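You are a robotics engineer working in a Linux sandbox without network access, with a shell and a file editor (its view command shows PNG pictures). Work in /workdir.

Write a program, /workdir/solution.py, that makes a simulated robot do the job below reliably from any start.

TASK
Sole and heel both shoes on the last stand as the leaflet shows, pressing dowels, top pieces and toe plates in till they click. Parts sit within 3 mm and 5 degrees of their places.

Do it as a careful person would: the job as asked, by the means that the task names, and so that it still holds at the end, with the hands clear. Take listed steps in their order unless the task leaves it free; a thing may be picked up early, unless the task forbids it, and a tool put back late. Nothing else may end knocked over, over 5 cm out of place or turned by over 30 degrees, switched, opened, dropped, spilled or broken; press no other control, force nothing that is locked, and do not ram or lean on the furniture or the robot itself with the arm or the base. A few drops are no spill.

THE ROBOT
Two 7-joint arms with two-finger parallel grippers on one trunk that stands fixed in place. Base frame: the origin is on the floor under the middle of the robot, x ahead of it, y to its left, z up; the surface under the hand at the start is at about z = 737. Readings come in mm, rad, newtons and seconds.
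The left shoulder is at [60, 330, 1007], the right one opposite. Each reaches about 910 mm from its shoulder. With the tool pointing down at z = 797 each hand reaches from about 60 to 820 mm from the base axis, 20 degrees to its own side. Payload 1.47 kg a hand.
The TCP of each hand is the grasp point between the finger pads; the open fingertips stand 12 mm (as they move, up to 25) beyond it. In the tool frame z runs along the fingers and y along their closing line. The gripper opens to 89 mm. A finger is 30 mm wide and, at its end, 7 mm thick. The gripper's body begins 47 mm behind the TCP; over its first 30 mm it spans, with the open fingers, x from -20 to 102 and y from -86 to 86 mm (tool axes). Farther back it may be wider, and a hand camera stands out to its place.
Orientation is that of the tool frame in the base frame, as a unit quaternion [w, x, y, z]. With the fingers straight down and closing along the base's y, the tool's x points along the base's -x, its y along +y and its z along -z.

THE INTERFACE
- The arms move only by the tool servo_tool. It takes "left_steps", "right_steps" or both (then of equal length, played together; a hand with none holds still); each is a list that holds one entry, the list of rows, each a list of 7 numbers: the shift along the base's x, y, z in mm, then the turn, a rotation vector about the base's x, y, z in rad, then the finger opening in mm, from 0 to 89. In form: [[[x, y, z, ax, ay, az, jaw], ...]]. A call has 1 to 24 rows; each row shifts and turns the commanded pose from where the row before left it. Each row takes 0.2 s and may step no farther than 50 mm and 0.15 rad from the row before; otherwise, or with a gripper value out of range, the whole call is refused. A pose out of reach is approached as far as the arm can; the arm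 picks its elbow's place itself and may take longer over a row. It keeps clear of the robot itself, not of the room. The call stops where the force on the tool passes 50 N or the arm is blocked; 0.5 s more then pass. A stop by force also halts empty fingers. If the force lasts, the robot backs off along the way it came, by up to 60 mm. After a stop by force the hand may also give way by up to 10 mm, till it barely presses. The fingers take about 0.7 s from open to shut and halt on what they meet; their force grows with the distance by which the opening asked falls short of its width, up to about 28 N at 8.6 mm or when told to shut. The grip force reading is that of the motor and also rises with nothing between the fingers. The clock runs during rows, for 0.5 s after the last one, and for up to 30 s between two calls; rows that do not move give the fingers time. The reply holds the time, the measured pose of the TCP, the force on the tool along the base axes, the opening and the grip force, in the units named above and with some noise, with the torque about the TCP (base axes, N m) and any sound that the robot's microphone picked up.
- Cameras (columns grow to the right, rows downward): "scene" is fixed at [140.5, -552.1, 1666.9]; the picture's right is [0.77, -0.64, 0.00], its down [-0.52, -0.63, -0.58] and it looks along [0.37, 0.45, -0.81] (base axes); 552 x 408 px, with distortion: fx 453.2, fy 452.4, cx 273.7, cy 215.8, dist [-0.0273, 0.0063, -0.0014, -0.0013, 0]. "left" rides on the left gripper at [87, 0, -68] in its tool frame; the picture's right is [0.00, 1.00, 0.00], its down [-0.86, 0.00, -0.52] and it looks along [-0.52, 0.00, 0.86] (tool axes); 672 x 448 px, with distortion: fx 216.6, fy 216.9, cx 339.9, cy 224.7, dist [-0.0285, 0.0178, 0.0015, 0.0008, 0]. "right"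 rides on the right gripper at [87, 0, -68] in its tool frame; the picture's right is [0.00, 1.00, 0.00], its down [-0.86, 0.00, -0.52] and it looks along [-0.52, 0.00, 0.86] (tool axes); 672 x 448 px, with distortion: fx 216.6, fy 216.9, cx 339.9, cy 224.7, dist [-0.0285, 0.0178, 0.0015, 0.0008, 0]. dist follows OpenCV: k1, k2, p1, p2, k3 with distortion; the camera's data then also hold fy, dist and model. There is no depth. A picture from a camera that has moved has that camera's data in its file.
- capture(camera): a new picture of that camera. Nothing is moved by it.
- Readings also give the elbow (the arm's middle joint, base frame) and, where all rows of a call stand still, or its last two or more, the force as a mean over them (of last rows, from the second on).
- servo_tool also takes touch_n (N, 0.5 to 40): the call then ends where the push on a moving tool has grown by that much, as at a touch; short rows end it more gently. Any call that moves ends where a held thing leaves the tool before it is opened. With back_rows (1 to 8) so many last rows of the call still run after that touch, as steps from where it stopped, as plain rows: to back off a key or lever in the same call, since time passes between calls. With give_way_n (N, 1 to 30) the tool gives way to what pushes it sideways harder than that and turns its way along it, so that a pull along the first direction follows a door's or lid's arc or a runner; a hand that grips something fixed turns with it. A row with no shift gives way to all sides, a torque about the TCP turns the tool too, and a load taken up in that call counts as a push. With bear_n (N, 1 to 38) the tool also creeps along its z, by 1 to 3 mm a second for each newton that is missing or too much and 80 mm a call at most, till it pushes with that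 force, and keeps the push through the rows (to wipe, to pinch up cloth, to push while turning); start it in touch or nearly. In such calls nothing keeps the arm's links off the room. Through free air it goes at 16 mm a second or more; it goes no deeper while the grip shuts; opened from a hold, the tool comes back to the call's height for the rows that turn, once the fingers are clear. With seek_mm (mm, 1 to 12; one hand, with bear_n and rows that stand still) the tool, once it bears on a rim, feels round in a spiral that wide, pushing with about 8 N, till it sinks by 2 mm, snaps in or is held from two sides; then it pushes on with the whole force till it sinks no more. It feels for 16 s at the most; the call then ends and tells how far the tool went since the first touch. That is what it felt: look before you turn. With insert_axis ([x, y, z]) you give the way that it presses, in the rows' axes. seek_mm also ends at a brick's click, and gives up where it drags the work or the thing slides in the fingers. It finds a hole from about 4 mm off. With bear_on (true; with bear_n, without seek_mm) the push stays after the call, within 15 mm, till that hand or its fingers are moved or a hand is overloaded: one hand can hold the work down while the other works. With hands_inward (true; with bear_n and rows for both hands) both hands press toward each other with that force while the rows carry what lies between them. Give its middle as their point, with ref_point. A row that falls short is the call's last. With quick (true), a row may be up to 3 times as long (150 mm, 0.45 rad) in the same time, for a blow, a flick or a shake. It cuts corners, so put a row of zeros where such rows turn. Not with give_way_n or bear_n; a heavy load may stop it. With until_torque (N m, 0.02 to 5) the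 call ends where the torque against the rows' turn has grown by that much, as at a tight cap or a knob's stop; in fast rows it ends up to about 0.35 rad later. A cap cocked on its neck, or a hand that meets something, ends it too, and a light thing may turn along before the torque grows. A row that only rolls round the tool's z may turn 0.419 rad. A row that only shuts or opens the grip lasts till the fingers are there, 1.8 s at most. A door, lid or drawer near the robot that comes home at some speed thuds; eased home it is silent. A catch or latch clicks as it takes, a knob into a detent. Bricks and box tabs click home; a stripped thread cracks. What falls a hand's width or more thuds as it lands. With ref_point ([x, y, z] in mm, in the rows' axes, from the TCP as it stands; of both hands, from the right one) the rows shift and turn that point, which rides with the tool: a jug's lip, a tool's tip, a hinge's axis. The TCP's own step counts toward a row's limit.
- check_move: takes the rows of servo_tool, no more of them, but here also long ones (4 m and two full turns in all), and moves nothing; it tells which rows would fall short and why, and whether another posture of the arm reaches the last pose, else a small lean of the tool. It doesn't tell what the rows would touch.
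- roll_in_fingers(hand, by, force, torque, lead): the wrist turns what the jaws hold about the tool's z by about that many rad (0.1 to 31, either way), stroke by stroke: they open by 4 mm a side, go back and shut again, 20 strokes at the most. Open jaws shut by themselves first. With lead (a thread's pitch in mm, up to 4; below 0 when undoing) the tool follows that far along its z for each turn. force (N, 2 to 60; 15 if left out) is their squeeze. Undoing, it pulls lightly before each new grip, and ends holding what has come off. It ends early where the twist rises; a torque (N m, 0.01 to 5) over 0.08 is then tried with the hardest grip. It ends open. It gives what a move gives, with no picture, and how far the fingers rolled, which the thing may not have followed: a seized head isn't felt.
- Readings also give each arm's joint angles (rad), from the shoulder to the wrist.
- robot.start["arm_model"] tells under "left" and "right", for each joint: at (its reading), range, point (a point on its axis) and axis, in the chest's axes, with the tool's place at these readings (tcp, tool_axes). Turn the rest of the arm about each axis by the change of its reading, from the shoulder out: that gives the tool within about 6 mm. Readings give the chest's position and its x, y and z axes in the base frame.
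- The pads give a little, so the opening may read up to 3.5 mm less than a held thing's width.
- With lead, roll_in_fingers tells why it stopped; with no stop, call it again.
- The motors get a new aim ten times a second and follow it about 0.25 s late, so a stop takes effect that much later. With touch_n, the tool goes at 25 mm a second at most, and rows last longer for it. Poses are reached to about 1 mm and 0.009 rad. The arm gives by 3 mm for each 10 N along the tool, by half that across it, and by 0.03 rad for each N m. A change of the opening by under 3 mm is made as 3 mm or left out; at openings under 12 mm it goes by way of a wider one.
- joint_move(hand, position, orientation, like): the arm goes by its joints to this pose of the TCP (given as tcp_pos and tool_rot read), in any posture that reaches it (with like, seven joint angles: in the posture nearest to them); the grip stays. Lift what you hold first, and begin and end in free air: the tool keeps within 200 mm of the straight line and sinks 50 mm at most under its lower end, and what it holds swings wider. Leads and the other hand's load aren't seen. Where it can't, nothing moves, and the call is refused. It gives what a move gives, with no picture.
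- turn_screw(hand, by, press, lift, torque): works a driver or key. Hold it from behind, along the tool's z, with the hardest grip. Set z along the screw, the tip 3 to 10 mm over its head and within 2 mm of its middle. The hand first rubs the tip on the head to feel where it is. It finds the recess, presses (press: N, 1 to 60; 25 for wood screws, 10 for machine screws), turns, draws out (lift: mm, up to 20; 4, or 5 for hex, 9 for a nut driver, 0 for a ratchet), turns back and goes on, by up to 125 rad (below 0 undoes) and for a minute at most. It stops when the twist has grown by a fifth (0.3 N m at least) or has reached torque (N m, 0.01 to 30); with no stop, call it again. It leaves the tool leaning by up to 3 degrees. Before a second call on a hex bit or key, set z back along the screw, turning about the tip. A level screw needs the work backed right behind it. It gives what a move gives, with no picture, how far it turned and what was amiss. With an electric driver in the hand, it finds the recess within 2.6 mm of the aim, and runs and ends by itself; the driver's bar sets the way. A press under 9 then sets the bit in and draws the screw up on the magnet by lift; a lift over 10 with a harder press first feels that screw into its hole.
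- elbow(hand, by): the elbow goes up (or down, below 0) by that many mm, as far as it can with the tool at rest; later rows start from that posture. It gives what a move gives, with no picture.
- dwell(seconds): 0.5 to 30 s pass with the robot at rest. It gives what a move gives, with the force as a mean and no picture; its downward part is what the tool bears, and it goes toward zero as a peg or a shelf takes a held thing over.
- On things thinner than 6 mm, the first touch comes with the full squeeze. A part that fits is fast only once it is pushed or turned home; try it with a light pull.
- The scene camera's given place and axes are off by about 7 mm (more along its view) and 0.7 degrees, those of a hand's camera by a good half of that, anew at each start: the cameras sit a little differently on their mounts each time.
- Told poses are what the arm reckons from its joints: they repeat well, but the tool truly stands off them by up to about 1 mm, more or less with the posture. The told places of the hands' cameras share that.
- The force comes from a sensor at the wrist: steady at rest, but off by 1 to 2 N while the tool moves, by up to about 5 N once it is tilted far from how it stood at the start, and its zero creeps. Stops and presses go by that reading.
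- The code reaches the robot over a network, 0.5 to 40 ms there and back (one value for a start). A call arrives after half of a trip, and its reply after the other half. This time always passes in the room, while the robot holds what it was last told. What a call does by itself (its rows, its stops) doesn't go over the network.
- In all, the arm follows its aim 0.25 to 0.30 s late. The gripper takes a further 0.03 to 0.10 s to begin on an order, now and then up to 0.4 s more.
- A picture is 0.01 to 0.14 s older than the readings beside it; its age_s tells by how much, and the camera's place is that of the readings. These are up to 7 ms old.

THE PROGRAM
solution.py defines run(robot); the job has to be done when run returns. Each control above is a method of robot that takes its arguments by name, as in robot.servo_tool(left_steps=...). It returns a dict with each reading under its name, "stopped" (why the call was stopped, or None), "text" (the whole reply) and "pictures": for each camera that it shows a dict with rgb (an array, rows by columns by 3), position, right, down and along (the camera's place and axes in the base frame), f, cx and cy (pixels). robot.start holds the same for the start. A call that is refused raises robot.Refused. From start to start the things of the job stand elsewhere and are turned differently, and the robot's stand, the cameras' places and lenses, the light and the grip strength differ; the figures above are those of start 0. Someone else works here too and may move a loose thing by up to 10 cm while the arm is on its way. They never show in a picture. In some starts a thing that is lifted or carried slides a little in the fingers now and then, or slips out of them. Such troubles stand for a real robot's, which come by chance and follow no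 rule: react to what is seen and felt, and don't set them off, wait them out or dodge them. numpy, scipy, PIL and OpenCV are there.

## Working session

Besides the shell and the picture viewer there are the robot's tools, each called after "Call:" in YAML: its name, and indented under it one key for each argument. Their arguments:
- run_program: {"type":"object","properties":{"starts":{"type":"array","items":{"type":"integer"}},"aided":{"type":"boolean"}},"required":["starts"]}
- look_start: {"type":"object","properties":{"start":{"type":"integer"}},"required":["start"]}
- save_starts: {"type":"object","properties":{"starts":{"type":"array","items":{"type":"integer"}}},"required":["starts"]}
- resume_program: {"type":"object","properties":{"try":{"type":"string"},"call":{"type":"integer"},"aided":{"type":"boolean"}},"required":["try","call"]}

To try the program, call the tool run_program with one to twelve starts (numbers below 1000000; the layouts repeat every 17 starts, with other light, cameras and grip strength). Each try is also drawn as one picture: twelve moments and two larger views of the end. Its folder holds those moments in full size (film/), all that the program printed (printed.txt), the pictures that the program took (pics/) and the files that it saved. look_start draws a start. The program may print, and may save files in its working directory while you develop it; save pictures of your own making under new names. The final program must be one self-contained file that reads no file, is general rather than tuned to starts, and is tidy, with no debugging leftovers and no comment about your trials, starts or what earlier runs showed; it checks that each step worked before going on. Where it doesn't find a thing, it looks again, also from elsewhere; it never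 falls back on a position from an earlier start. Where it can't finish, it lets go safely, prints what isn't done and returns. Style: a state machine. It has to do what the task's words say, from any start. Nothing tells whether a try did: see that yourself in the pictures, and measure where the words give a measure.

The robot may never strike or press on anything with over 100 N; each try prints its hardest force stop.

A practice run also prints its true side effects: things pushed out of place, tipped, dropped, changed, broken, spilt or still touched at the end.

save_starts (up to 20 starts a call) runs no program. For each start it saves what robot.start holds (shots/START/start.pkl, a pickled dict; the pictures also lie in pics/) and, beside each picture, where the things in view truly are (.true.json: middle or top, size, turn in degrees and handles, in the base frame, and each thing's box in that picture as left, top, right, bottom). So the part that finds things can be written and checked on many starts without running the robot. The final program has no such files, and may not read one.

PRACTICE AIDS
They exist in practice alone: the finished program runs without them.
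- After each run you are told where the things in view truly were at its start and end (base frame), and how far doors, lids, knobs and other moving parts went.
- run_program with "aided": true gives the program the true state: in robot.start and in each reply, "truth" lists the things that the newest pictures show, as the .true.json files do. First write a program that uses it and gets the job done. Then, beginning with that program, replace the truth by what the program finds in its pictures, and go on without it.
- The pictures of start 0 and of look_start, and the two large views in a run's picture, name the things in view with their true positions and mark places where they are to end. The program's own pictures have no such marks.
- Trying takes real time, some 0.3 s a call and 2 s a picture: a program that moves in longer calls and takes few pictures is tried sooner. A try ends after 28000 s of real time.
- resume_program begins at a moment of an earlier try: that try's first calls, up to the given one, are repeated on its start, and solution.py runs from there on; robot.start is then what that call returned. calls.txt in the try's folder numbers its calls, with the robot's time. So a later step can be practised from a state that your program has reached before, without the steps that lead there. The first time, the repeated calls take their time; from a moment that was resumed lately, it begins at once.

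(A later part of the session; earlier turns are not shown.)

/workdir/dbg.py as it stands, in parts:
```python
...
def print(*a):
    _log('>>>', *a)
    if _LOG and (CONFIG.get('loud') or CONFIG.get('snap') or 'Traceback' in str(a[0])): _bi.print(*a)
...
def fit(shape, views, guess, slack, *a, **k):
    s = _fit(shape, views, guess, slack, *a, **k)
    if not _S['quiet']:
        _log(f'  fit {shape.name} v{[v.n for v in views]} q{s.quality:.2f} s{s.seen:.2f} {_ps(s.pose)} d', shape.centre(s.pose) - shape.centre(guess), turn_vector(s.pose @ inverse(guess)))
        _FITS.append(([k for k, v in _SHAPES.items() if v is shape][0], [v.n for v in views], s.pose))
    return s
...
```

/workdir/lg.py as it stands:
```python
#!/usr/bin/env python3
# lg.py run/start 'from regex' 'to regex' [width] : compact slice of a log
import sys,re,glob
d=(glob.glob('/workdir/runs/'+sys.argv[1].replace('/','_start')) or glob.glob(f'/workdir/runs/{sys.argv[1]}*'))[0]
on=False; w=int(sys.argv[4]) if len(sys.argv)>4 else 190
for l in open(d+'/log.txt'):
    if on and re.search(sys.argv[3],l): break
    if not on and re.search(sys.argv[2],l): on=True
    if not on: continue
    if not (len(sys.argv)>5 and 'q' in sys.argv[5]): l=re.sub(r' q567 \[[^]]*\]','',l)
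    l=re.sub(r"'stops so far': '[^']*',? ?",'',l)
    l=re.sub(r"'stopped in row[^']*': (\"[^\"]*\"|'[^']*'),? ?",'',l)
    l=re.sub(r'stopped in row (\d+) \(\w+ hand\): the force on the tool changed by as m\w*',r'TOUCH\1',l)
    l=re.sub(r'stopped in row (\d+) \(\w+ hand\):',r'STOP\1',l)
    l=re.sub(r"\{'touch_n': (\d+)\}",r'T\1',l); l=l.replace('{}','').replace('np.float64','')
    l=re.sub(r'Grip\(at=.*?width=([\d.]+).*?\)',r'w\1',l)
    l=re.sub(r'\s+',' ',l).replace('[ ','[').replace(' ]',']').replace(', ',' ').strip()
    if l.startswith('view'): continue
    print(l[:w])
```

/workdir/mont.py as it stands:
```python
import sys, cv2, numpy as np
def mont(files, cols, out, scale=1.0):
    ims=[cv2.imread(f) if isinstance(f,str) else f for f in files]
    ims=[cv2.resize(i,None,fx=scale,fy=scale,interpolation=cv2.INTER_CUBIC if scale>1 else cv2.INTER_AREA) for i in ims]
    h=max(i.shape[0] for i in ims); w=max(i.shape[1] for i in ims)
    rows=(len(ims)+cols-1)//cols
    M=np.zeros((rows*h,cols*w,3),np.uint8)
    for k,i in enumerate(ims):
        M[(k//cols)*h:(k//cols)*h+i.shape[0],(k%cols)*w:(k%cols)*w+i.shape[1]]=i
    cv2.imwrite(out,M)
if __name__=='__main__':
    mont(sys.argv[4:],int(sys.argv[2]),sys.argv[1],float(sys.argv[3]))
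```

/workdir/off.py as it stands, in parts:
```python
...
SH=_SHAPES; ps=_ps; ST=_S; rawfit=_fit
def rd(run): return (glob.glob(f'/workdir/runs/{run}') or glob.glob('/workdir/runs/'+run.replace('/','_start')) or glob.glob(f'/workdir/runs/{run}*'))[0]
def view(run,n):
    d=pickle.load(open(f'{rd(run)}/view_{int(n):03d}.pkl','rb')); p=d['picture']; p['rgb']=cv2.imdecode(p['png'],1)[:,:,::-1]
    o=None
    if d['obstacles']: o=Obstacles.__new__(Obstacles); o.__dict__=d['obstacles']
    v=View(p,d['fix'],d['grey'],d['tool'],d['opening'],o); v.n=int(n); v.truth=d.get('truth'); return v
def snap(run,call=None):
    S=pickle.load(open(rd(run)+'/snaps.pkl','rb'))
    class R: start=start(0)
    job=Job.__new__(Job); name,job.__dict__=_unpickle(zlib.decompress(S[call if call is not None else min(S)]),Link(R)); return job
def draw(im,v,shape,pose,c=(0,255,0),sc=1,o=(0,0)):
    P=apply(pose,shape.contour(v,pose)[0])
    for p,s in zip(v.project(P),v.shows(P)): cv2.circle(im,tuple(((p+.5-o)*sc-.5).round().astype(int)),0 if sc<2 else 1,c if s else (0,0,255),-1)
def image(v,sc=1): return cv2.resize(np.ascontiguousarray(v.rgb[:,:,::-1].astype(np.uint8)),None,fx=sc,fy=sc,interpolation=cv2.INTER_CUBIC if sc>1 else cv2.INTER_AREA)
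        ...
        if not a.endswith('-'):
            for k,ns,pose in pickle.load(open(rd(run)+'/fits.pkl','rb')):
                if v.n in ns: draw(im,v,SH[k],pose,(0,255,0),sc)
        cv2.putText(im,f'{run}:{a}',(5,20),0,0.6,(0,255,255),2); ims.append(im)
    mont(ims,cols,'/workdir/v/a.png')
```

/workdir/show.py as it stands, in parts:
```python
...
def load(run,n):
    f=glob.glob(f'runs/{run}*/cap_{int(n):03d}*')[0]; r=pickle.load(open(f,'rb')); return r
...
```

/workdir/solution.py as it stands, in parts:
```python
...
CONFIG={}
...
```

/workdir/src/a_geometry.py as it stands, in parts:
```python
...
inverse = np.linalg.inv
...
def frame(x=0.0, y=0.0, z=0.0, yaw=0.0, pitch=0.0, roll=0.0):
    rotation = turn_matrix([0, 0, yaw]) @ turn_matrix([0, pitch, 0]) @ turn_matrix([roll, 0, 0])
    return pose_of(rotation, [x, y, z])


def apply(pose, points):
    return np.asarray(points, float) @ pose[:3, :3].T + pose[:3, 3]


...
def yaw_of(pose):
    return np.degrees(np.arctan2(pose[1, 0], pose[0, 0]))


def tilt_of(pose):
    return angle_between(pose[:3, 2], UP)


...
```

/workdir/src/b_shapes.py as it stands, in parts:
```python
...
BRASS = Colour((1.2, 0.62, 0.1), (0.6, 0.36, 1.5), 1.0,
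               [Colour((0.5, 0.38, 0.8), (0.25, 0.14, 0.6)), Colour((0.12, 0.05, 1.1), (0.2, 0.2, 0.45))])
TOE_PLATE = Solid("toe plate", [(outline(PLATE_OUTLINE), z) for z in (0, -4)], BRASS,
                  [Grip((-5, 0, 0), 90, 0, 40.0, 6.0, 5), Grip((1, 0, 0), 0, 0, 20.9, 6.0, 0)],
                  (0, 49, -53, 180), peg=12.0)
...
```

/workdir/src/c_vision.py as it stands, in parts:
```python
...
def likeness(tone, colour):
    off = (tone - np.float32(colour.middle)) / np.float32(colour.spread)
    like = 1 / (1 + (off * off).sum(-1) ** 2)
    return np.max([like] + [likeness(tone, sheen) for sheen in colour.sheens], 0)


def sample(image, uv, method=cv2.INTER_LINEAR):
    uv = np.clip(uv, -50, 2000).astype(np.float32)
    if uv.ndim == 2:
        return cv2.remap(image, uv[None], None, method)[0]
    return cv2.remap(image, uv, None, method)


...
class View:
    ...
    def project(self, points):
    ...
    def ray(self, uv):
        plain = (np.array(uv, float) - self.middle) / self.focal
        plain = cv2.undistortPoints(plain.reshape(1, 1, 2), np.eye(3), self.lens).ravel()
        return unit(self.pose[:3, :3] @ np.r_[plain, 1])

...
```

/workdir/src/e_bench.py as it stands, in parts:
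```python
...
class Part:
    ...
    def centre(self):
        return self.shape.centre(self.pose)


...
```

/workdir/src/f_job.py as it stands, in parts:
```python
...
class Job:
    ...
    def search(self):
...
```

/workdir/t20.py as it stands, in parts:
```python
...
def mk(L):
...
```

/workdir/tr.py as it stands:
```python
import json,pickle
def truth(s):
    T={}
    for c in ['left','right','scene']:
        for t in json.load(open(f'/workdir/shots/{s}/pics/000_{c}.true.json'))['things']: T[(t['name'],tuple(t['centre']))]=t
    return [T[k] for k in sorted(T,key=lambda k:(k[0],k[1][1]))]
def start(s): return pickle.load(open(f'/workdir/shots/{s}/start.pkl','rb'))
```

```bash
cd /workdir && cat z.py | head -30; cat > cz.py <<'EOF'
# cz.py cols half scale run:n@x,y,z ... crop round a 3D point; suffix - for no overlay
from off import *
cols,half,sc=int(sys.argv[1]),int(sys.argv[2]),float(sys.argv[3]); ims=[]
for a in sys.argv[4:]:
    if '@' in a: a,p=a.split('@'); P=np.array(eval(p),float)
    if ':' in a: run,a=a.split(':')
    v=view(run,a.rstrip('-')); c=v.project(P).round().astype(int); o=c-half
    full=cv2.copyMakeBorder(np.ascontiguousarray(v.rgb[:,:,::-1].astype(np.uint8)),300,300,300,300,0)
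    im=cv2.resize(full[o[1]+300:o[1]+300+2*half,o[0]+300:o[0]+300+2*half],None,fx=sc,fy=sc,interpolation=cv2.INTER_CUBIC)
    if not a.endswith('-'):
        last={}
        for k,ns,pose in pickle.load(open(rd(run)+'/fits.pkl','rb')):
            if v.n in ns: last[k,tuple((pose[:3,3]/20).round())]=pose
        for (k,_),pose in last.items(): draw(im,v,SH[k],pose,(0,255,0),sc,o)
    cv2.putText(im,f'{run}:{a}',(5,20),0,0.6,(0,255,255),2); ims.append(im)
mont(ims,cols,'/workdir/v/a.png')
EOF
python3 cz.py 3 50 4 028/8:126@709,152,889 127 125@708,151,915 126-@709,152,889 127- 125-@708,151,915
```

```text
# z.py scale x0 y0 x1 y1 cols run:n ...   zoomed crops; suffix m = show mask, - = no overlay
from off import *
sc=float(sys.argv[1]); x0,y0,x1,y1,cols=map(int,sys.argv[2:7]); ims=[]
for a in sys.argv[7:]:
    if ':' in a: run,a=a.split(':')
    v=view(run,a.rstrip('-m')); im=v.rgb[y0:y1,x0:x1,::-1]
    im=cv2.resize((255*(im/255)**0.7).astype(np.uint8),None,fx=sc,fy=sc,interpolation=cv2.INTER_CUBIC)
    if 'm' in a:
        m=cv2.resize(v.clear[y0:y1,x0:x1],None,fx=sc,fy=sc)>0.5
        cv2.drawContours(im,cv2.findContours(np.uint8(m),cv2.RETR_LIST,cv2.CHAIN_APPROX_NONE)[0],-1,(255,255,0),1)
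    if '-' not in a:
        for k,ns,pose in pickle.load(open(rd(run)+'/fits.pkl','rb')):
            if v.n in ns: draw(im,v,SH[k],pose,(0,255,0),sc,(x0,y0))
    cv2.putText(im,f'{run}:{a}',(5,20),0,0.6,(0,255,255),2); ims.append(im)
mont(ims,cols,'v/a.png')
```

View /workdir/v/a.png

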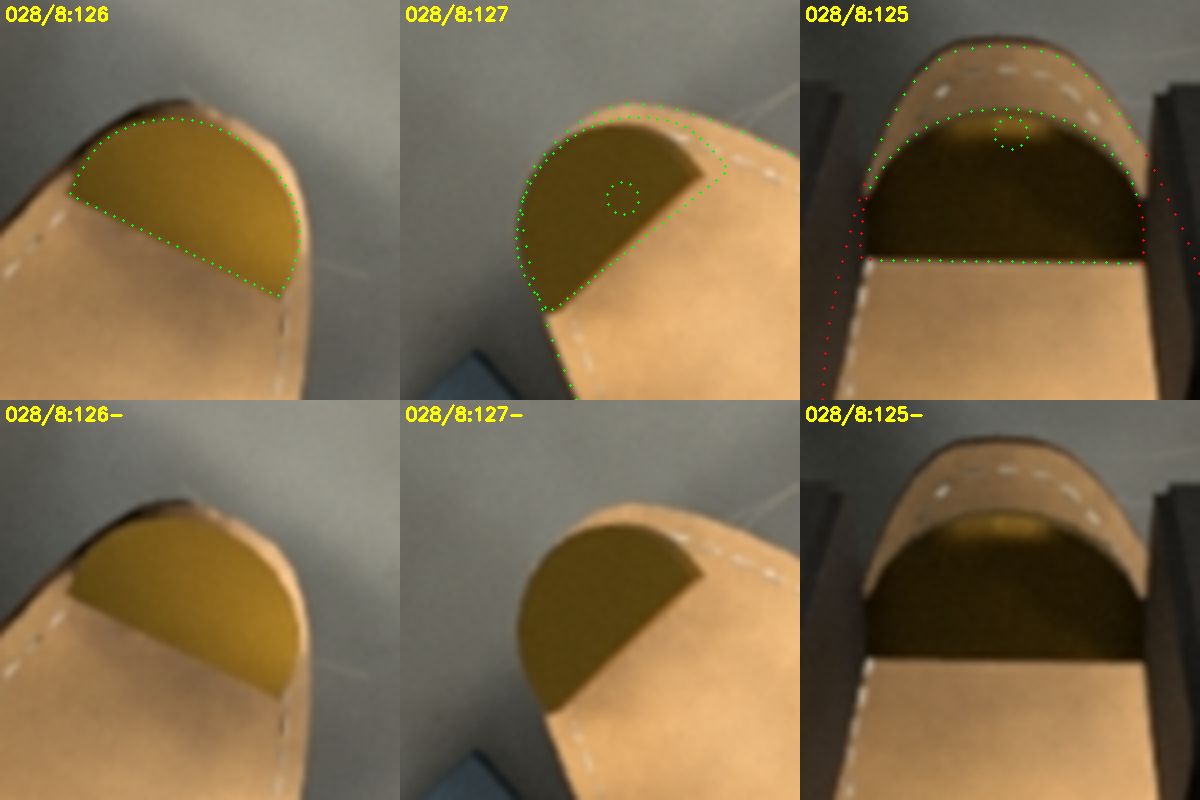

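```bash
cd /workdir && grep -n '#63[5-9] \|#640 ' runs/028_start8/log.txt | cut -c1-420; tail -8 runs/028_start8/calls.txt | cut -c1-300; grep -h -A1 '^>>> pressed 1' runs/028_*/log.txt | grep '#' | awk '{print $1,$3,$4}' | wc -l; python3 - <<'EOF'
import re,glob
for d in sorted(glob.glob('/workdir/runs/02[08]_*')):
    L=open(d+'/log.txt').read().split('\n'); out=[]
    for i,l in enumerate(L):
        if l.startswith('>>> pressed'):
            a=[x for x in L[i-3:i] if x.startswith('   #')][-1]; b=L[i+1]
            pa,pb=[[float(t) for t in re.search(r'-> \[([^\]]*)\]',x)[1].split(',')] for x in (a,b)]
            dd=[round(y-x) for x,y in zip(pa,pb)]
            if abs(dd[0])>2 or abs(dd[1])>2 or dd[2]<9: out.append((b.split()[0],l[12:],dd))
    print(d[-12:],out)
EOF
```

```text
1285:   #635 t1177 l 10 [0. 0. 0.] j0 {'bear_n': 14, 'give_way_n': 1} -> [708.4, 150.9, 917.1] F [-0.4, 0.2, 13.4] o 0.0 g 22.1 q567 [13. 34. 15.]  {'stops so far': '1, the hardest at 50 N'}
1286:   #636 t1180 l 10 [0. 0. 0.] j0 {'bear_n': 26, 'give_way_n': 1} -> [708.0, 150.6, 916.5] F [-0.5, 0.2, 25.8] o 0.0 g 22.2 q567 [13. 35. 15.]  {'stops so far': '1, the hardest at 50 N'}
1287:   #637 t1182 l 10 [0. 0. 0.] j0 {'bear_n': 38, 'give_way_n': 1} -> [708.5, 151.0, 915.5] F [1.3, -0.8, 37.1] o 0.0 g 22.3 q567 [13. 36. 14.]  {'heard': 'snap', 'stops so far': '1, the hardest at 50 N'}
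1289:   #638 t1183 l 2 [ 0.   0.  36.8] j0  -> [699.8, 153.5, 917.9] F [0.4, -0.6, 0.5] o 0.0 g 22.9 q567 [12. 39. 15.]  {'stops so far': '1, the hardest at 50 N'}
1292:   #639 t1188 l 21 [-329.9   176.5   111.23] j0  -> [369.7, 329.3, 1030.3] F [0.6, -0.8, 0.2] o 0.0 g 23.1 q567 [-20.  81.  21.]  {'stops so far': '1, the hardest at 50 N'}
1293:   #640 t1189 l elbow   {'hand': 'left', 'by': 21.88160296041019} -> [370.0, 329.1, 1030.1] F [0.2, -1.0, 0.2] o 0.0 g 22.2 q567 [-10.  78.  10.]  {'stops so far': '1, the hardest at 50 N'}
633 1172.4 s servo_tool
634 1174.6 s servo_tool
635 1177.1 s servo_tool
636 1179.6 s servo_tool
637 1182.2 s servo_tool
638 1183.1 s servo_tool
639 1187.9 s servo_tool
640 1189.0 s elbow
57
s/020_start0 [('#176', '1 26 -1.5', [-2, -3, 17]), ('#234', '1 38 -2.1', [-9, 6, 11])]
s/020_start1 []
s/020_start2 [('#172', '1 26 0.3', [-3, -1, 20]), ('#199', '1 26 -1.0', [-5, -3, 16]), ('#227', '1 38 -1.7', [-6, 7, 11]), ('#510', '1 38 0.5', [-8, -5, 4]), ('#541', '1 38 -1.9', [-8, 4, 4])]
s/020_start3 [('#490', '1 38 0.4', [-7, -5, 4]), ('#515', '1 26 0.0', [-5, 1, 9])]
s/020_start4 []
s/020_start5 [('#238', '1 38 -1.9', [-7, 6, 9])]
s/020_start6 [('#146', '1 26 -0.5', [-5, -4, 8]), ('#478', '1 38 -1.8', [-6, 6, 11])]
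s/020_start7 [('#223', '1 38 -2.6', [-8, 7, 12])]
/028_start10 [('#188', '1 26 -0.4', [-3, -2, 12]), ('#211', '1 26 -1.5', [-4, -3, 8]), ('#236', '1 26 0.5', [-4, 3, 15]), ('#261', '1 26 -0.7', [-4, 2, 16]), ('#471', '1 26 -0.0', [-5, 2, 14])]
/028_start11 [('#181', '1 38 -1.5', [-5, 8, 11]), ('#202', '1 26 -1.3', [-4, -3, 18]), ('#228', '1 26 -1.0', [-4, 4, 14])]
/028_start12 [('#201', '1 26 -0.8', [-4, 5, 11]), ('#493', '1 26 0.1', [-6, -2, 10]), ('#519', '1 26 0.2', [-4, 4, 4])]
/028_start13 [('#146', '1 26 -0.4', [-3, -3, 17]), ('#170', '1 38 -1.7', [-7, -6, 10]), ('#220', '1 38 -2.2', [-7, 5, 12]), ('#466', '1 26 0.4', [-5, -3, 7])]
/028_start14 [('#156', '1 38 -1.1', [-7, -6, 12]), ('#181', '1 26 -1.0', [-5, -3, 11]), ('#203', '1 26 0.0', [-5, 4, 12]), ('#231', '1 38 -1.9', [-8, 4, 9]), ('#429', '0 48 2.8', [-10, 6, 14]), ('#436', '1 26 -0.3', [-6, 2, 13]), ('#464', '1 38 -0.0', [-8, -6, 7]), ('#493', '1 26 0.3', [-5, -3, 5])]
/028_start15 [('#200', '1 26 0.2', [-5, 3, 14]), ('#221', '1 26 -1.2', [-5, 3, 15]), ('#471', '1 26 0.1', [-5, -4, 6]), ('#501', '1 38 -0.1', [-8, 4, 10])]
/028_start16 [('#156', '1 26 -0.5', [-4, -3, 15]), ('#180', '1 38 -2.6', [-7, -6, 14]), ('#207', '1 38 -0.3', [-6, 7, 12]), ('#232', '1 26 -0.6', [-3, 3, 17]), ('#489', '1 26 0.2', [-3, 3, 6]), ('#542', '1 38 -0.0', [-8, -6, 7])]
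s/028_start4 [('#141', '1 26 -0.1', [-5, -4, 14]), ('#306', '0 48 2.1', [-2, 8, 20]), ('#461', '1 26 -1.4', [-5, 4, 13]), ('#708', '1 38 -0.0', [-8, -5, 6]), ('#737', '1 26 0.3', [-4, 4, 8])]
s/028_start8 [('#149', '1 42 -0.1', [-7, -4, 8]), ('#175', '1 26 -1.2', [-5, -4, 9]), ('#196', '1 26 -0.2', [-4, 2, 18]), ('#216', '1 26 -1.2', [-5, 4, 14]), ('#532', '1 26 -0.7', [-3, -4, 11]), ('#583', '1 26 0.2', [-5, 2, 4]), ('#638', '1 38 -0.2', [-9, 2, 2])]
s/028_start9 [('#150', '1 26 -1.1', [-4, -3, 12]), ('#174', '1 38 -2.4', [-7, -6, 9]), ('#200', '1 26 -0.7', [-5, 3, 12]), ('#495', '1 26 -0.1', [-4, -2, 5]), ('#521', '1 26 0.4', [-3, 0, 8])]
```

```bash
cd /workdir && cat > t30.py <<'EOF'
from off import *
vs=[view('028/8',n) for n in (126,127)]
g=frame(709.4,152.4,888.9,5)
for v in vs: print('eye',v.pose[:3,3]-g[:3,3])
for V in (vs,vs[::-1],vs[:1],vs[1:]):
  for sl in ([2,2,2,.3,.3,10],[3,3,3,15,15,10]):
    s=fit(TOE_PLATE,V,g,sl,6)
v=vs[1]
for p in [(0,0,0),(-3,-12,0),(-3,12,0),(-7,-16,0),(-7,-19,0)]:
    t=sample(v.tone,v.project(apply(g,[p]))); print(p,t,likeness(t,BRASS))
EOF
python3 t30.py; ls runs/028_start8/film | tail -4; python3 off.py 2 1 028/8:126 127
```

```text
>>> eye [ 11.67  25.06 145.36]
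>>> eye [-16.23 -40.05 143.62]
  fit toe plate v[126, 127] q0.68 s1.00 [709.47 152.43 888.98] yaw 4.9 tilt 0.1 d [0.07 0.03 0.08] [-0.06 -0.03 -0.09]
  fit toe plate v[126, 127] q0.93 s1.00 [709.59 154.74 892.71] yaw 5.6 tilt 20.1 d [0.03 1.68 3.81] [-19.52   4.7    1.66]
  fit toe plate v[127, 126] q0.68 s1.00 [709.24 152.75 889.11] yaw 4.9 tilt 0.1 d [-0.16  0.34  0.21] [-0.06 -0.03 -0.09]
  fit toe plate v[127, 126] q0.93 s1.00 [709.52 154.55 892.89] yaw 5.6 tilt 20.1 d [-0.04  1.49  4.  ] [-19.53   4.68   1.66]
  fit toe plate v[126] q0.89 s1.00 [709.33 152.97 890.62] yaw 4.7 tilt 0.0 d [-0.07  0.57  1.72] [-0.01 -0.   -0.32]
  fit toe plate v[126] q0.91 s1.00 [709.25 153.54 891.05] yaw 6.2 tilt 7.8 d [-0.05  0.91  2.2 ] [-7.3  -2.71  1.02]
  fit toe plate v[127] q0.70 s1.00 [710.15 153.72 887.5 ] yaw 9.7 tilt 0.0 d [ 0.74  1.4  -1.4 ] [-0.02 -0.01  4.68]
  fit toe plate v[127] q0.95 s0.94 [710.13 155.89 887.97] yaw 6.5 tilt 16.7 d [ 0.6   2.96 -0.94] [-16.25   3.83   2.21]
>>> (0, 0, 0) [[ 1.37  0.83 -0.7 ]] [0.67]
>>> (-3, -12, 0) [[ 1.37  0.83 -0.67]] [0.68]
>>> (-3, 12, 0) [[ 1.38  0.84 -0.71]] [0.64]
>>> (-7, -16, 0) [[ 1.04  0.34 -0.17]] [0.67]
>>> (-7, -19, 0) [[0.61 0.08 0.45]] [0.08]
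08_777s.png
09_913s.png
10_1066s.png
11_1189s.png
```

View /workdir/v/a.png

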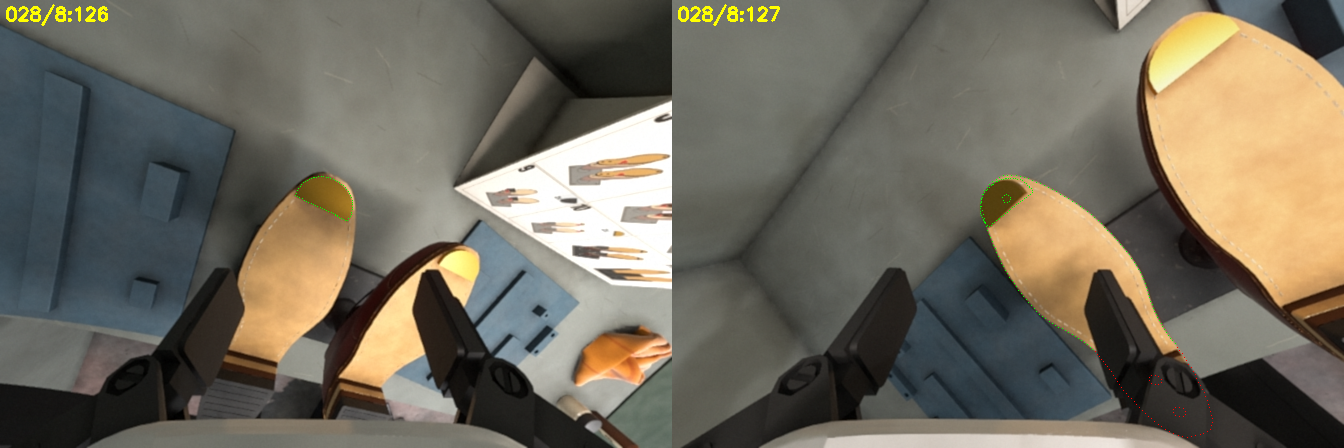

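```bash
cd /workdir && cat tr.py | head -30; cat t22.py; sed -n 1,30p t20.py
```

```text
import json,pickle
def truth(s):
    T={}
    for c in ['left','right','scene']:
        for t in json.load(open(f'/workdir/shots/{s}/pics/000_{c}.true.json'))['things']: T[(t['name'],tuple(t['centre']))]=t
    return [T[k] for k in sorted(T,key=lambda k:(k[0],k[1][1]))]
def start(s): return pickle.load(open(f'/workdir/shots/{s}/start.pkl','rb'))
from t20 import *
for L in range(17):
    job=mk(L); o=[]; all_=leaflet_steps()
    for i,st in enumerate(all_[:18]):
        job.steps=all_[i:]; job.use=lambda a:None; t=time.time()
        import off; lg=off._log; off._log=lambda *a:None
        try: job.plan()
        except Setback: o.append(f'{i}:NONE'); continue
        finally: off._log=lg
        h=job.hold; o.append(f'{h.arm.side[0]}{h.cost:.0f}'+(f'/{job.errand}{(h.put-h.pick)[:2,3].round()}{tuple(map(int,h.manner))}' if job.errand!='insert' else ''))
        job.part.pose=job.shoe@st.place; job.bench.loose.remove(job.part); job.bench.fitted.append(job.part)
    print(L,*o)
from off import *
import os
ST['quiet']=1
def mk(L):
    class R: start=start(L)
    job=Job(R); T=truth(L); level=np.mean([t['centre'][2] for t in T if 'lift' in t['name']])-21
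    C=pickle.load(open('stands.pkl','rb')) if os.path.exists('stands.pkl') else {}
    if L not in C:
        P=[]
        for s in (L,L+17):
            class R2: start=start(s)
            lv=np.mean([t['centre'][2] for t in truth(s) if 'lift' in t['name']])-21
            for arm in Job(R2).arms.values():
                v=arm.view(R2.start['pictures'][arm.side])
                for g in sheet_guesses(STAND,v,frame(550,0,lv+SHOE_HEIGHT),330,np.arange(0,360,6),1):
                    f=fit(STAND,[v],g,[20,20,15,.7,.7,8],14)
                    if f.quality>.8: P.append([*f.pose[:2,3],yaw_of(f.pose)])
        C[L]=np.mean(P,0); pickle.dump(C,open('stands.pkl','wb'))
    st=frame(*C[L][:2],level+SHOE_HEIGHT,C[L][2]); b=job.bench=Bench(st); job.arm=job.arms['left']
    for a in job.arms.values(): a.stand=st
    for side in MIRROR:
        t=[t for t in T if 'pale' in t['name']][side=='left']
        pl=[p for s,p in mat_places(side) if s is PALE_LIFT][0]
        mat=frame(*t['centre'],t['yaw'])@frame(*-PALE_LIFT.middle)@inverse(pl); b.mats[side]=mat
        for s,p in mat_places(side):
            p=mat@p
            if s.name=='sole':
                t=[t for t in T if 'sole' in t['name']][side=='left']; p=frame(*t['centre'],t['yaw'],t['tilt'])@frame(*-s.middle)
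            b.loose.append(Part(s,p))
    return job
```

```bash
cd /workdir && cat > t31.py <<'EOF'
from t20 import *
for L in range(17):
    job=mk(L); st=job.bench.stand; P={}
    for s in (L,L+17):
        lv=np.mean([t['centre'][2] for t in truth(s) if 'lift' in t['name']])-21
        for t in truth(s):
            if 'toe' in t['name']: P[tuple(np.round(np.array(t['centre'][:2])/4))]=(*[int(x) for x in t['centre'][:2]],int(t['centre'][2]-lv),int(t['yaw']),int(t['tilt']))
    print(L,st[:2,3].round(),round(yaw_of(st)),*P.values())
EOF
python3 t31.py; ./lg.py 028/10 '== plan \[18\]' 'zzzz' 170 | grep -v '^== \|^#' | head -16;  ./lg.py 028/14 '== plan \[19\]' 'zzzz' 170 | grep -v '^== \|^#' | head -4; ./lg.py 028/13 '== plan \[19\]' 'zzzz' 200 q| grep -v '^== ' | head -48
```

```text
>>> 0 [397.  38.] -4 (605, -420, 6, -34, 49)
>>> 1 [317.  82.] 3 (361, -417, 8, -152, 0)
>>> 2 [399. -46.] 1 (633, -524, 5, -65, 49)
>>> 3 [400.  12.] 7 (444, -495, 8, 111, 0)
>>> 4 [405. -30.] 1 (423, -528, 8, -116, 0)
>>> 5 [456. -17.] 0 (543, -504, 8, 148, 0)
>>> 6 [545. 106.] 5 (818, 100, 8, 81, 0)
>>> 7 [355.   6.] 3 (608, -221, 8, 23, 0)
>>> 8 [507.  68.] 5 (769, -348, 17, -140, 0)
>>> 9 [473.  52.] -4 (546, -466, 8, -5, 0)
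>>> 10 [526.  81.] 5 (633, -398, 8, -17, 0)
>>> 11 [338. -27.] -3 (580, -249, 8, 140, 0)
>>> 12 [ 379. -113.] -4 (474, -635, 8, -30, 0)
>>> 13 [432.  18.] 0 (567, -466, 8, 97, 0)
>>> 14 [483.  50.] -6 (557, -454, 8, -11, 0)
>>> 15 [376.  95.] 0 (286, -101, 8, -155, 0)
>>> 16 [344. -79.] -1 (329, -582, 8, -113, 0)
plan right cost 106 w20.9 (False 180 0) pick [633.63 -397.75 784.49] yaw 73.7 tilt 180.0 put [693.54 13.51 923.65] yaw 4.8 tilt 131.0
>>> HOLD r 106 21 (0 180 0) via set down
fit toe plate v[103] q0.90 s1.00 [630.84 -397.96 763.76] yaw -16.7 tilt 0.6 d [-1.81 -0.52 -1.44] [-0.13 -0.63 -0.36]
fit toe plate v[103 104] q0.89 s1.00 [631.63 -397.52 764.72] yaw -16.9 tilt 6.3 d [0.97 0.37 1.08] [-1.69 -5.44 -0.15]
fit toe plate v[103 104] q0.85 s1.00 [631.77 -397.62 764.73] yaw -16.8 tilt 0.0 d [-0.06 -0.03 -0.11] [0. -0.03 0.01]
locate toe plate v[105 106] 0.9s [700.4 24.54 903.2] yaw -77.1 tilt 49.0 [765.91 191.37 768.69] yaw -43.5 tilt 0.0
>>> Setback: there is no way to take the toe plate
locate toe plate v[107 108] 0.9s [700.47 24.86 902.9] yaw -77.1 tilt 49.0 [764.27 184.09 777.36] yaw -34.9 tilt 49.1
>>> Setback: there is no way to take the toe plate
locate toe plate v[109 110] 0.9s [700.43 24.58 903.33] yaw -76.9 tilt 49.0 [767. 193.42 764.02] yaw -47.6 tilt 0.0
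>>> Setback: there is no way to take the toe plate
locate toe plate v[111 112] 0.9s [700.33 24.61 903.37] yaw -77.3 tilt 49.0 [767.05 193.84 763.62] yaw -47.1 tilt 0.0
>>> Setback: there is no way to take the toe plate
locate toe plate v[113 114] 0.9s [700.26 24.58 902.94] yaw -77.0 tilt 49.0 [765.51 192.73 768.04] yaw -44.3 tilt 28.3
>>> Setback: there is no way to take the toe plate
locate toe plate v[115 116] 0.9s [700.31 24.74 903.34] yaw -77.2 tilt 49.0 [766.96 193.64 764.21] yaw -46.6 tilt 0.0
>>> Setback: there is no way to take the toe plate
locate toe plate v[91 92] 0.8s [780.2 84.34 747.64] yaw 130.2 tilt 0.0
>>> Setback: there is no way to take the toe plate
locate toe plate v[93 94] 0.6s [780.4 83.82 747.08] yaw 130.2 tilt 0.0
#467 t884 r 23 [-268.2 -283.2 109.85] j0 -> [369.4 -331.0 1036.4] F [0.2 0.5 -0.1] o 0.0 g 20.1 q567 [-10. 79. 11.]
plan left cost 77 w20.9 (False 0 0) pick [536.09 494.59 781.6] yaw 65.2 tilt 180.0 put [641.19 83.19 920.83] yaw -89.4 tilt 180.0
#468 t888 l 17 [196.33 100.46 -199.6] j34 -> [567.5 431.0 836.6] F [0.1 0.3 0.2] o 33.9 g 0.1 q567 [4. 46. 51.]
fit toe plate v[92] q0.00 s1.00 [537. 494.17 762.32] yaw 155.2 tilt 0.0 d [0. 0. 0.] [0. 0. -0.]
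>>> Setback: the toe plate is not where it was
#470 t890 l 7 [-39.1 38.14 32.57] j89 -> [528.3 468.9 868.9] F [-0.2 0.0 0.1] o 88.3 g 0.1 q567 [-13. 39. 88.]
#472 t895 l 24 [-7.7 41.24 0.62] j89 -> [521.1 510.3 868.5] F [-0.1 0.2 0.1] o 88.3 g 0.0 q567 [16. 44. -85.]
#473 t896 l 3 [-0.64 3.44 0.05] j89 -> [520.9 513.5 869.0] F [-0.2 0.2 -0.3] o 88.3 g 0.0 q567 [17. 45. -99.]
locate toe plate v[93 94] 1.0s [628.01 506.81 747.76] yaw -27.8 tilt 180.0
plan left cost 170 w40.0 (True 180 40) pick [619.41 511.34 773.92] yaw 152.2 tilt 140.0 put [579.83 66.55 914.31] yaw 45.5 tilt 115.0
>>> HOLD l 170 40 (1 180 40) via set down
#475 t903 l 24 [82.24 31.26 -16.01] j53 -> [604.0 541.4 852.5] F [2.0 -3.8 1.0] o 52.5 g 0.1 q567 [52. 39. 14.]
#476 t906 l 13 [41.12 15.63 -8.] j53 -> [635.1 553.8 846.2] F [-0.6 -0.2 -1.0] o 52.5 g 0.0 q567 [66. 42. 59.] STOP11 the arm was blocked; the commanded pose {'the left wrist leant on something up to 
>>> Setback: STOP11 the arm was blocked; the commanded pose is now the measured one
plan left cost 189 w40.0 (True 0 -40) pick [619.41 511.34 773.92] yaw -27.8 tilt 140.0 put [591.21 94.73 914.31] yaw 90.5 tilt 115.0
>>> HOLD l 189 40 (1 0 -40) via set down
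#477 t912 l 24 [-47.83 35.77 -54.52] j53 -> [601.3 547.4 801.6] F [-0.6 0.1 -0.4] o 52.5 g 0.1 q567 [73. 34. -50.] STOP17 the arm was blocked (hand on something {'the left wrist leant on something up 
>>> Setback: STOP17 the arm was blocked (hand on something outside); the commanded pose is now the measured one
plan left cost 170 w40.0 (True 180 40) pick [619.41 511.34 773.92] yaw 152.2 tilt 140.0 put [579.83 66.55 914.31] yaw 45.5 tilt 115.0
>>> HOLD l 170 40 (1 180 40) via set down
#478 t916 l 19 [42.96 12.99 43.39] j53 -> [639.3 550.5 836.1] F [-0.7 -0.1 -0.6] o 52.5 g 0.0 q567 [69. 41. 56.] STOP18 the arm was blocked; the commanded pose {'the left wrist leant on something up t
>>> Setback: STOP18 the arm was blocked; the commanded pose is now the measured one
plan left cost 189 w40.0 (True 0 -40) pick [619.41 511.34 773.92] yaw -27.8 tilt 140.0 put [591.21 94.73 914.31] yaw 90.5 tilt 115.0
>>> HOLD l 189 40 (1 0 -40) via set down
#479 t921 l 24 [-56.02 42.05 -48.96] j53 -> [605.2 560.0 798.5] F [1.4 3.5 -0.1] o 52.5 g 0.1 q567 [73. 33. -51.] STOP16 the arm was blocked (hand on something {'the left wrist leant on something up t
>>> Setback: STOP16 the arm was blocked (hand on something outside); the commanded pose is now the measured one
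plan left cost 170 w40.0 (True 180 40) pick [619.41 511.34 773.92] yaw 152.2 tilt 140.0 put [579.83 66.55 914.31] yaw 45.5 tilt 115.0
>>> HOLD l 170 40 (1 180 40) via set down
#480 t926 l 19 [39.06 0.39 46.49] j53 -> [638.9 553.5 838.3] F [-0.5 -0.2 -0.4] o 52.5 g 0.2 q567 [68. 39. 49.] STOP16 the arm was blocked; the commanded pose {'the left wrist leant on something up to
>>> Setback: STOP16 the arm was blocked; the commanded pose is now the measured one
plan left cost 78 w20.9 (True 180 0) pick [628.89 506.34 771.04] yaw 62.2 tilt 180.0 put [594.39 81.38 914.83] yaw -44.5 tilt 180.0
>>> HOLD l 78 21 (1 180 0) via set down
#481 t930 l 12 [17.65 -112.63 -12.27] j34 -> [656.3 441.4 825.7] F [0.3 1.0 0.3] o 33.6 g 0.0 q567 [13. 54. 44.] {'the left wrist leant on something up to 8 N': '' 'hardest press of base trunk or arm 
fit toe plate v[95] q0.89 s1.00 [626.73 506.44 746.09] yaw -28.4 tilt 179.3 d [-1.3 -0.37 -1.65] [-0.29 -0.61 -0.61]
#483 t932 l 7 [-29.15 64.78 -36.32] j34 -> [627.3 506.7 789.2] F [0.0 0.3 0.2] o 33.6 g 0.0 q567 [15. 48. 35.] {'hardest press of base trunk or arm so far': '44 N' }
fit toe plate v[95 96] q0.90 s1.00 [628.22 506.49 747.87] yaw -28.4 tilt 171.9 d [1.25 0.18 1.89] [-3.61 -6.51 0.02]
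fit toe plate v[95 96] q0.82 s1.00 [628.06 506.62 747.58] yaw -28.4 tilt 180.0 d [0.1 -0. -0.42] [-0.01 -0.01 0.02]
#485 t934 l 6 [1.7 -0.34 -18.41] j34 T5 -> [628.8 505.7 772.3] F [-1.6 0.0 3.8] o 33.6 g 0.6 q567 [15. 46. 35.] {'hardest press of base trunk or arm so far': '44 N' }
#486 t935 l 3 [0.08 0.27 -0.86] j34 T5 -> [629.1 505.8 772.3] F [-2.7 -0.5 5.6] o 33.9 g 1.0 q567 [15. 46. 35.] {'hardest press of base trunk or arm so far': '44 N' }
#487 t936 l 3 [-0.1 0.21 -0.86] j34 T5 -> [629.0 505.9 772.3] F [-0.3 0.6 0.6] o 33.6 g 0.1 q567 [15. 46. 35.] TOUCH3 {'hardest press of base trunk or arm so far': '44 N' }
#488 t938 l 5 [0. 0. 0.] j9 -> [629.1 505.8 772.9] F [-0.4 1.1 1.5] o 21.1 g 28.0 q567 [15. 47. 35.] {'hardest press of base trunk or arm so far': '44 N' }
#489 t939 l 4 [0.1 -0.1 30.6] j9 -> [629.4 505.8 802.4] F [-0.2 0.4 -0.4] o 21.1 g 27.7 q567 [14. 50. 36.] {'hardest press of base trunk or arm so far': '44 N' }
#490 t944 l 24 [-35.15 -424.29 143.87] j9 -> [593.7 82.1 946.1] F [0.0 0.5 -0.2] o 21.1 g 27.4 q567 [-3. 67. -18.] {'hardest press of base trunk or arm so far': '44 N' }
#491 t945 l 1 [0. 0. 0.] j9 -> [593.5 81.8 946.0] F [-0.3 0.5 -0.3] o 21.1 g 27.8 q567 [-3. 67. -18.] {'hardest press of base trunk or arm so far': '44 N' }
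#492 t947 l 4 [0.45 -0.17 -9.84] j9 T4 -> [594.0 80.6 937.0] F [0.0 0.0 -0.2] o 21.1 g 27.7 q567 [-4. 66. -17.] {'hardest press of base trunk or arm so far': '44 N' }
#493 t948 l 3 [0.15 0.55 -0.44] j9 T4 -> [593.7 81.9 936.6] F [-0.3 0.2 -0.1] o 21.1 g 27.7 q567 [-3. 66. -18.] {'hardest press of base trunk or arm so far': '44 N' }
#494 t949 l 3 [0.33 -0.23 -0.2] j9 T4 -> [594.3 81.2 936.3] F [0.0 0.5 -0.1] o 21.1 g 27.4 q567 [-3. 66. -18.] {'hardest press of base trunk or arm so far': '44 N' }
#495 t952 l 19 [0. 0. -28.] j9 T4 -> [594.5 81.2 916.8] F [-0.2 0.2 0.2] o 21.1 g 28.0 q567 [-4. 63. -17.] TOUCH16 {'hardest press of base trunk or arm so far': '44 N' }
```

```bash
cd /workdir && grep -h -o "'the [a-z]* [a-z ]* leant on[^']*'\|'hardest press of base[^,]*, [^']*': '[^']*'" runs/028_start13/log.txt | sort | uniq -c; for s in 4 16; do grep 'was blocked\|leant' runs/028_start$s/log.txt | cut -c1-330; done; python3 - <<'EOF'
import cv2,glob
from mont import mont
from off import *
f=sorted(glob.glob('/workdir/runs/028_start13/film/*.png')); print(f[-3:], cv2.imread(f[-1]).shape)
ims=[cv2.resize(cv2.imread(f[-2]),(672,448)),cv2.resize(cv2.imread('/workdir/shots/13/pics/000_scene.png'),(672,448)),image(view('028/13',93)),image(view('028/13',94))]
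mont(ims,2,'/workdir/v/a.png')
EOF
```

```text
     65 'hardest press of base, trunk or arm so far': '44 N'
      1 'the left wrist leant on something, up to 19 N'
      1 'the left wrist leant on something, up to 34 N'
      1 'the left wrist leant on something, up to 37 N'
      1 'the left wrist leant on something, up to 51 N'
      1 'the left wrist leant on something, up to 52 N'
      1 'the left wrist leant on something, up to 8 N'
   #207 t424 l 9 [ 98.34 111.34 -12.42] j89  -> [586.1, 393.2, 851.3] F [0.1, -0.7, -0.3] o 88.7 g 0.1 q567 [ 10.  21. -54.] stopped in row 9 (left hand): the arm was blocked (forearm on somethin {'the left forearm leant on something, up to 40 N': '', 'hardest press of base, trunk or arm so far': '36 N', 'stops so far': '2, the 
>>> Setback: stopped in row 9 (left hand): the arm was blocked (forearm on something outside); the commanded pose is now the measured one
   #460 t863 l 21 [-332.9    29.1   200.74] j89  -> [444.2, 323.2, 983.6] F [0.7, 0.3, -0.1] o 88.8 g 0.1 q567 [-25.  68.  37.] stopped in row 18 (left hand): the arm was blocked (forearm on somethi {'the left forearm leant on something, up to 23 N': '', 'stops so far': 1, 'stopped in row 18 (left hand)': 'the arm was blocked (f
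>>> Setback: stopped in row 18 (left hand): the arm was blocked (forearm on something outside); the commanded pose is now the measured one
   #461 t865 l 4 [-74.2    6.9   46.84] j89  -> [428.5, 323.9, 993.8] F [0.4, 0.0, -0.3] o 88.8 g 0.1 q567 [-24.  70.  33.] stopped in row 3 (left hand): the arm was blocked (forearm on somethin {'the left forearm leant on something, up to 29 N': '', 'stops so far': 2, 'stopped in row 3 (left hand)': 'the arm was blocked (forear
>>> Setback: stopped in row 3 (left hand): the arm was blocked (forearm on something outside); the commanded pose is now the measured one
>>> ['/workdir/runs/028_start13/film/09_808s.png', '/workdir/runs/028_start13/film/10_903s.png', '/workdir/runs/028_start13/film/11_1051s.png'] (400, 640, 3)
```

View /workdir/v/a.png

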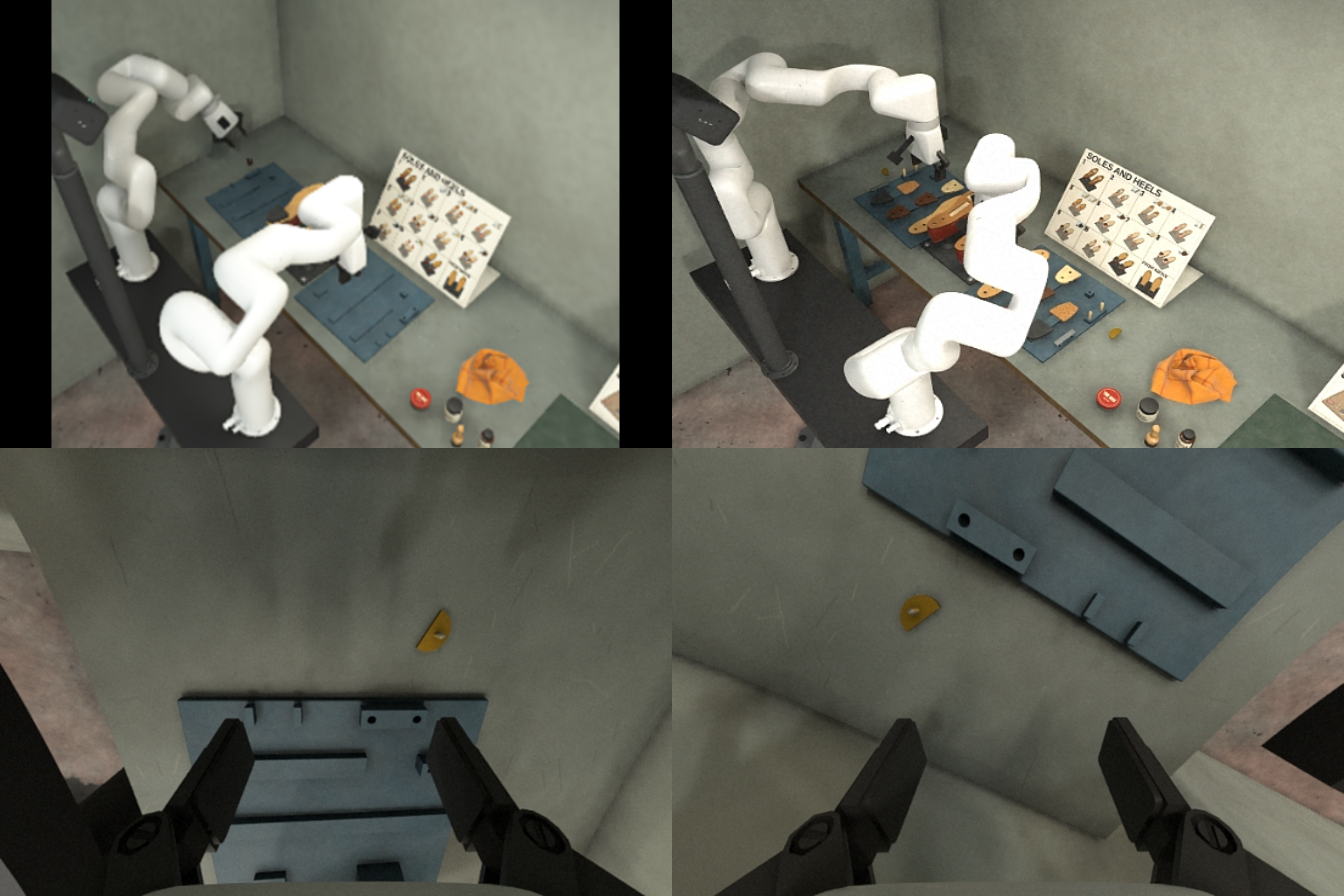

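```bash
cd /workdir && cat > t32.py <<'EOF'
from t20 import *
def bframe(L):
    T=truth(L)+truth(L+17)
    w=[t for t in T if t['name']=='wax tin'][0]
    return frame(*w['centre'][:2],0,w['yaw']+90)
if __name__=='__main__':
  print(sorted({t['name'] for L in range(34) for t in truth(L)}))
  for L in range(17):
    job=mk(L); b=job.bench; B=inverse(bframe(L)); T=truth(L)+truth(L+17)
    f=lambda p:f'{(B@p)[0,3]:.0f},{(B@p)[1,3]:.0f},{yaw_of(B@p):.1f}'
    o=[f(frame(*t['centre'],t['yaw']+90)) for n in ('cream jar','leaflet') for t in [t for t in T if t['name']==n][-1:]]
    print(L,'robot',f(frame()),'stand',f(b.stand),'matL',f(b.mats['left']),'matR',f(b.mats['right']),*o)
EOF
python3 t32.py
```

```text
>>> ['cork filler', 'dark heel lift', 'heel dowel', 'leather sole', 'pale heel lift', 'rubber top piece', 'steel shank', 'toe plate']Traceback (most recent call last):
  File "/workdir/t32.py", line 9, in <module>
    job=mk(L); b=job.bench; B=inverse(bframe(L)); T=truth(L)+truth(L+17)
                                      ~~~~~~^^^
  File "/workdir/t32.py", line 4, in bframe
    w=[t for t in T if t['name']=='wax tin'][0]
      ~~~~~~~~~~~~~~~~~~~~~~~~~~~~~~~~~~~~~~^^^
IndexError: list index out of range
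```

```bash
cd /workdir && cat > t32.py <<'EOF'
from t20 import *
W={4:(386,-644,-88),8:(531,-547,-85),9:(391,-559,-95),10:(546,-536,-85),13:(404,-598,-89),14:(392,-558,-96),15:(338,-519,-90)}
for L in range(17):
    try: run=f'028/{L}' if L>7 or L==4 else f'020/{L}'; S=pickle.load(open(rd(run)+'/snaps.pkl','rb'))
    except Exception as e: print(L,e); continue
    CONFIG['old']=1
    job=snap(run,[c for c in sorted(S) if c>50][0]); b=job.bench; B=inverse(b.stand)
    f=lambda p:f'{(B@p)[0,3]:.0f},{(B@p)[1,3]:.0f},{yaw_of(B@p):.0f}'
    print(L,'stand',b.stand[:2,3].round(),round(yaw_of(b.stand),1),'tin',f(frame(*W[L][:2],0,W[L][2]+90)) if L in W else '','leaf',f(b.leaflet) if b.leaflet is not None else None,'mats',*[f(m) for m in b.mats.values()],'toe',*[f'{p.centre[0]:.0f},{p.centre[1]:.0f},{p.centre[2]-b.level:.0f},y{yaw_of(p.pose):.0f},t{tilt_of(p.pose):.0f}' for p in b.loose if p.shape is TOE_PLATE])
EOF
python3 t32.py
```

```text
>>> 0 stand [397.  41.] -4.0 tin  leaf 283,-308,1 mats 128,277,-1 75,-285,1 toe 600,501,14,y34,t0 601,-419,19,y154,t65
>>> 1 stand [317.  82.] 3.1 tin  leaf 277,-408,6 mats 163,283,1 75,-268,-1 toe 490,287,22,y7,t0 361,-416,15,y-152,t0
>>> 2 stand [398. -46.] 1.6 tin  leaf 292,-261,0 mats 116,324,9 85,-329,6 toe 670,55,15,y97,t0 636,-528,10,y-66,t49
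>>> 3 stand [402.  13.] 6.7 tin  leaf 285,-341,2 mats 167,321,14 107,-289,1 toe 622,142,14,y6,t0 444,-495,18,y111,t0
>>> 4 stand [403. -29.] 1.5 tin -33,-615,1 leaf 275,-323,0 mats 134,271,-19 81,-283,-8 toe 518,483,16,y-149,t0 423,-530,15,y-112,t0
>>> 5 stand [455. -18.] -0.1 tin  leaf 278,-253,2 mats 149,316,-10 83,-279,5 toe 522,87,26,y-27,t0 544,-504,17,y148,t0
>>> 6 stand [544. 105.] 5.4 tin  leaf 293,-363,3 mats 103,289,4 89,-285,-4 toe 578,624,8,y-24,t0 818,102,13,y-137,t75
>>> 7 stand [355.   8.] 2.9 tin  leaf 285,-373,-1 mats 168,267,-7 77,-296,-2 toe 493,521,16,y90,t0 608,-221,16,y23,t0
>>> 8 stand [506.  68.] 5.4 tin -33,-615,-0 leaf 290,-330,0 mats 96,291,10 98,-325,-8 toe 558,601,14,y-16,t0 770,-349,23,y-140,t0
>>> 9 stand [474.  51.] -4.5 tin -34,-615,-0 leaf 279,-277,-1 mats 186,265,-18 88,-274,-2 toe 615,544,13,y-128,t0 546,-466,17,y-5,t0
>>> 10 stand [527.  80.] 5.0 tin -35,-615,-0 leaf 276,-316,2 mats 130,315,9 85,-286,1 toe 767,191,12,y-47,t0 634,-398,15,y-16,t0
>>> 11 stand [341. -28.] -3.2 tin  leaf 294,-332,-2 mats 218,272,-8 92,-289,2 toe 453,427,12,y-114,t0 581,-248,13,y140,t0
>>> 12 stand [ 381. -113.] -3.7 tin  leaf 266,-300,-6 mats 124,296,-2 70,-318,1 toe 506,400,3,y-179,t0 474,-636,15,y-30,t0
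>>> 13 stand [432.  17.] 0.6 tin -34,-615,0 leaf 284,-292,1 mats 109,270,-2 87,-273,2 toe 536,495,13,y155,t0 568,-467,16,y97,t0
>>> 14 stand [487.  51.] -5.8 tin -33,-615,-0 leaf 292,-320,-0 mats 79,281,-3 116,-294,-0 toe 786,69,1,y132,t0 556,-454,17,y-11,t0
>>> 15 stand [376.  96.] -0.3 tin -35,-615,0 leaf 273,-307,-2 mats 147,287,1 93,-274,-0 toe 645,543,15,y172,t0 285,-100,12,y-159,t0
>>> 16 stand [346. -81.] -0.8 tin  leaf 282,-322,-1 mats 171,316,-11 103,-283,-1 toe 327,-583,15,y-113,t0
```

```bash
cd /workdir && cat > t33.py <<'EOF'
from off import *
CONFIG['old']=1
def hit(run,n,uvs,h=0):
    S=pickle.load(open(rd(run)+'/snaps.pkl','rb')); b=snap(run,[c for c in sorted(S) if c>50][0]).bench; v=view(run,n)
    for uv in uvs:
        r=v.ray(uv); e=v.pose[:3,3]; p=e+r*(b.level+h-e[2])/r[2]; print(run,n,uv,apply(inverse(b.stand),p).round())
hit('028/13',94,[(0,210),(200,300),(433,390),(505,296),(590,195),(660,125)])
hit('028/13',93,[(25,130),(90,350),(595,420),(670,315)])
hit('028/8',127,[(70,258),(0,275),(280,0),(170,135)])
EOF
python3 t33.py; python3 - <<'EOF'
import cv2
from off import *
v=view('028/16',7); v2=view('028/16',13)
mont([image(v),image(v2),image(view('028/16',8)),image(view('028/16',14))],2,'/workdir/v/a.png')
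EOF
```

```text
>>> 028/13 94 (0, 210) [ 404.  651. -124.]
>>> 028/13 94 (200, 300) [ 197.  661. -124.]
>>> 028/13 94 (433, 390) [-115.  641. -124.]
>>> 028/13 94 (505, 296) [ -93.  485. -124.]
>>> 028/13 94 (590, 195) [ -82.  368. -124.]
>>> 028/13 94 (660, 125) [ -80.  308. -124.]
>>> 028/13 93 (25, 130) [-128.  529. -124.]
>>> 028/13 93 (90, 350) [-160.  310. -124.]
>>> 028/13 93 (595, 420) [ 524.  113. -124.]
>>> 028/13 93 (670, 315) [ 538.  320. -124.]
>>> 028/8 127 (70, 258) [ 489.  633. -124.]
>>> 028/8 127 (0, 275) [ 588.  844. -124.]
>>> 028/8 127 (280, 0) [ 467.   -5. -124.]
>>> 028/8 127 (170, 135) [ 478.  250. -124.]
```

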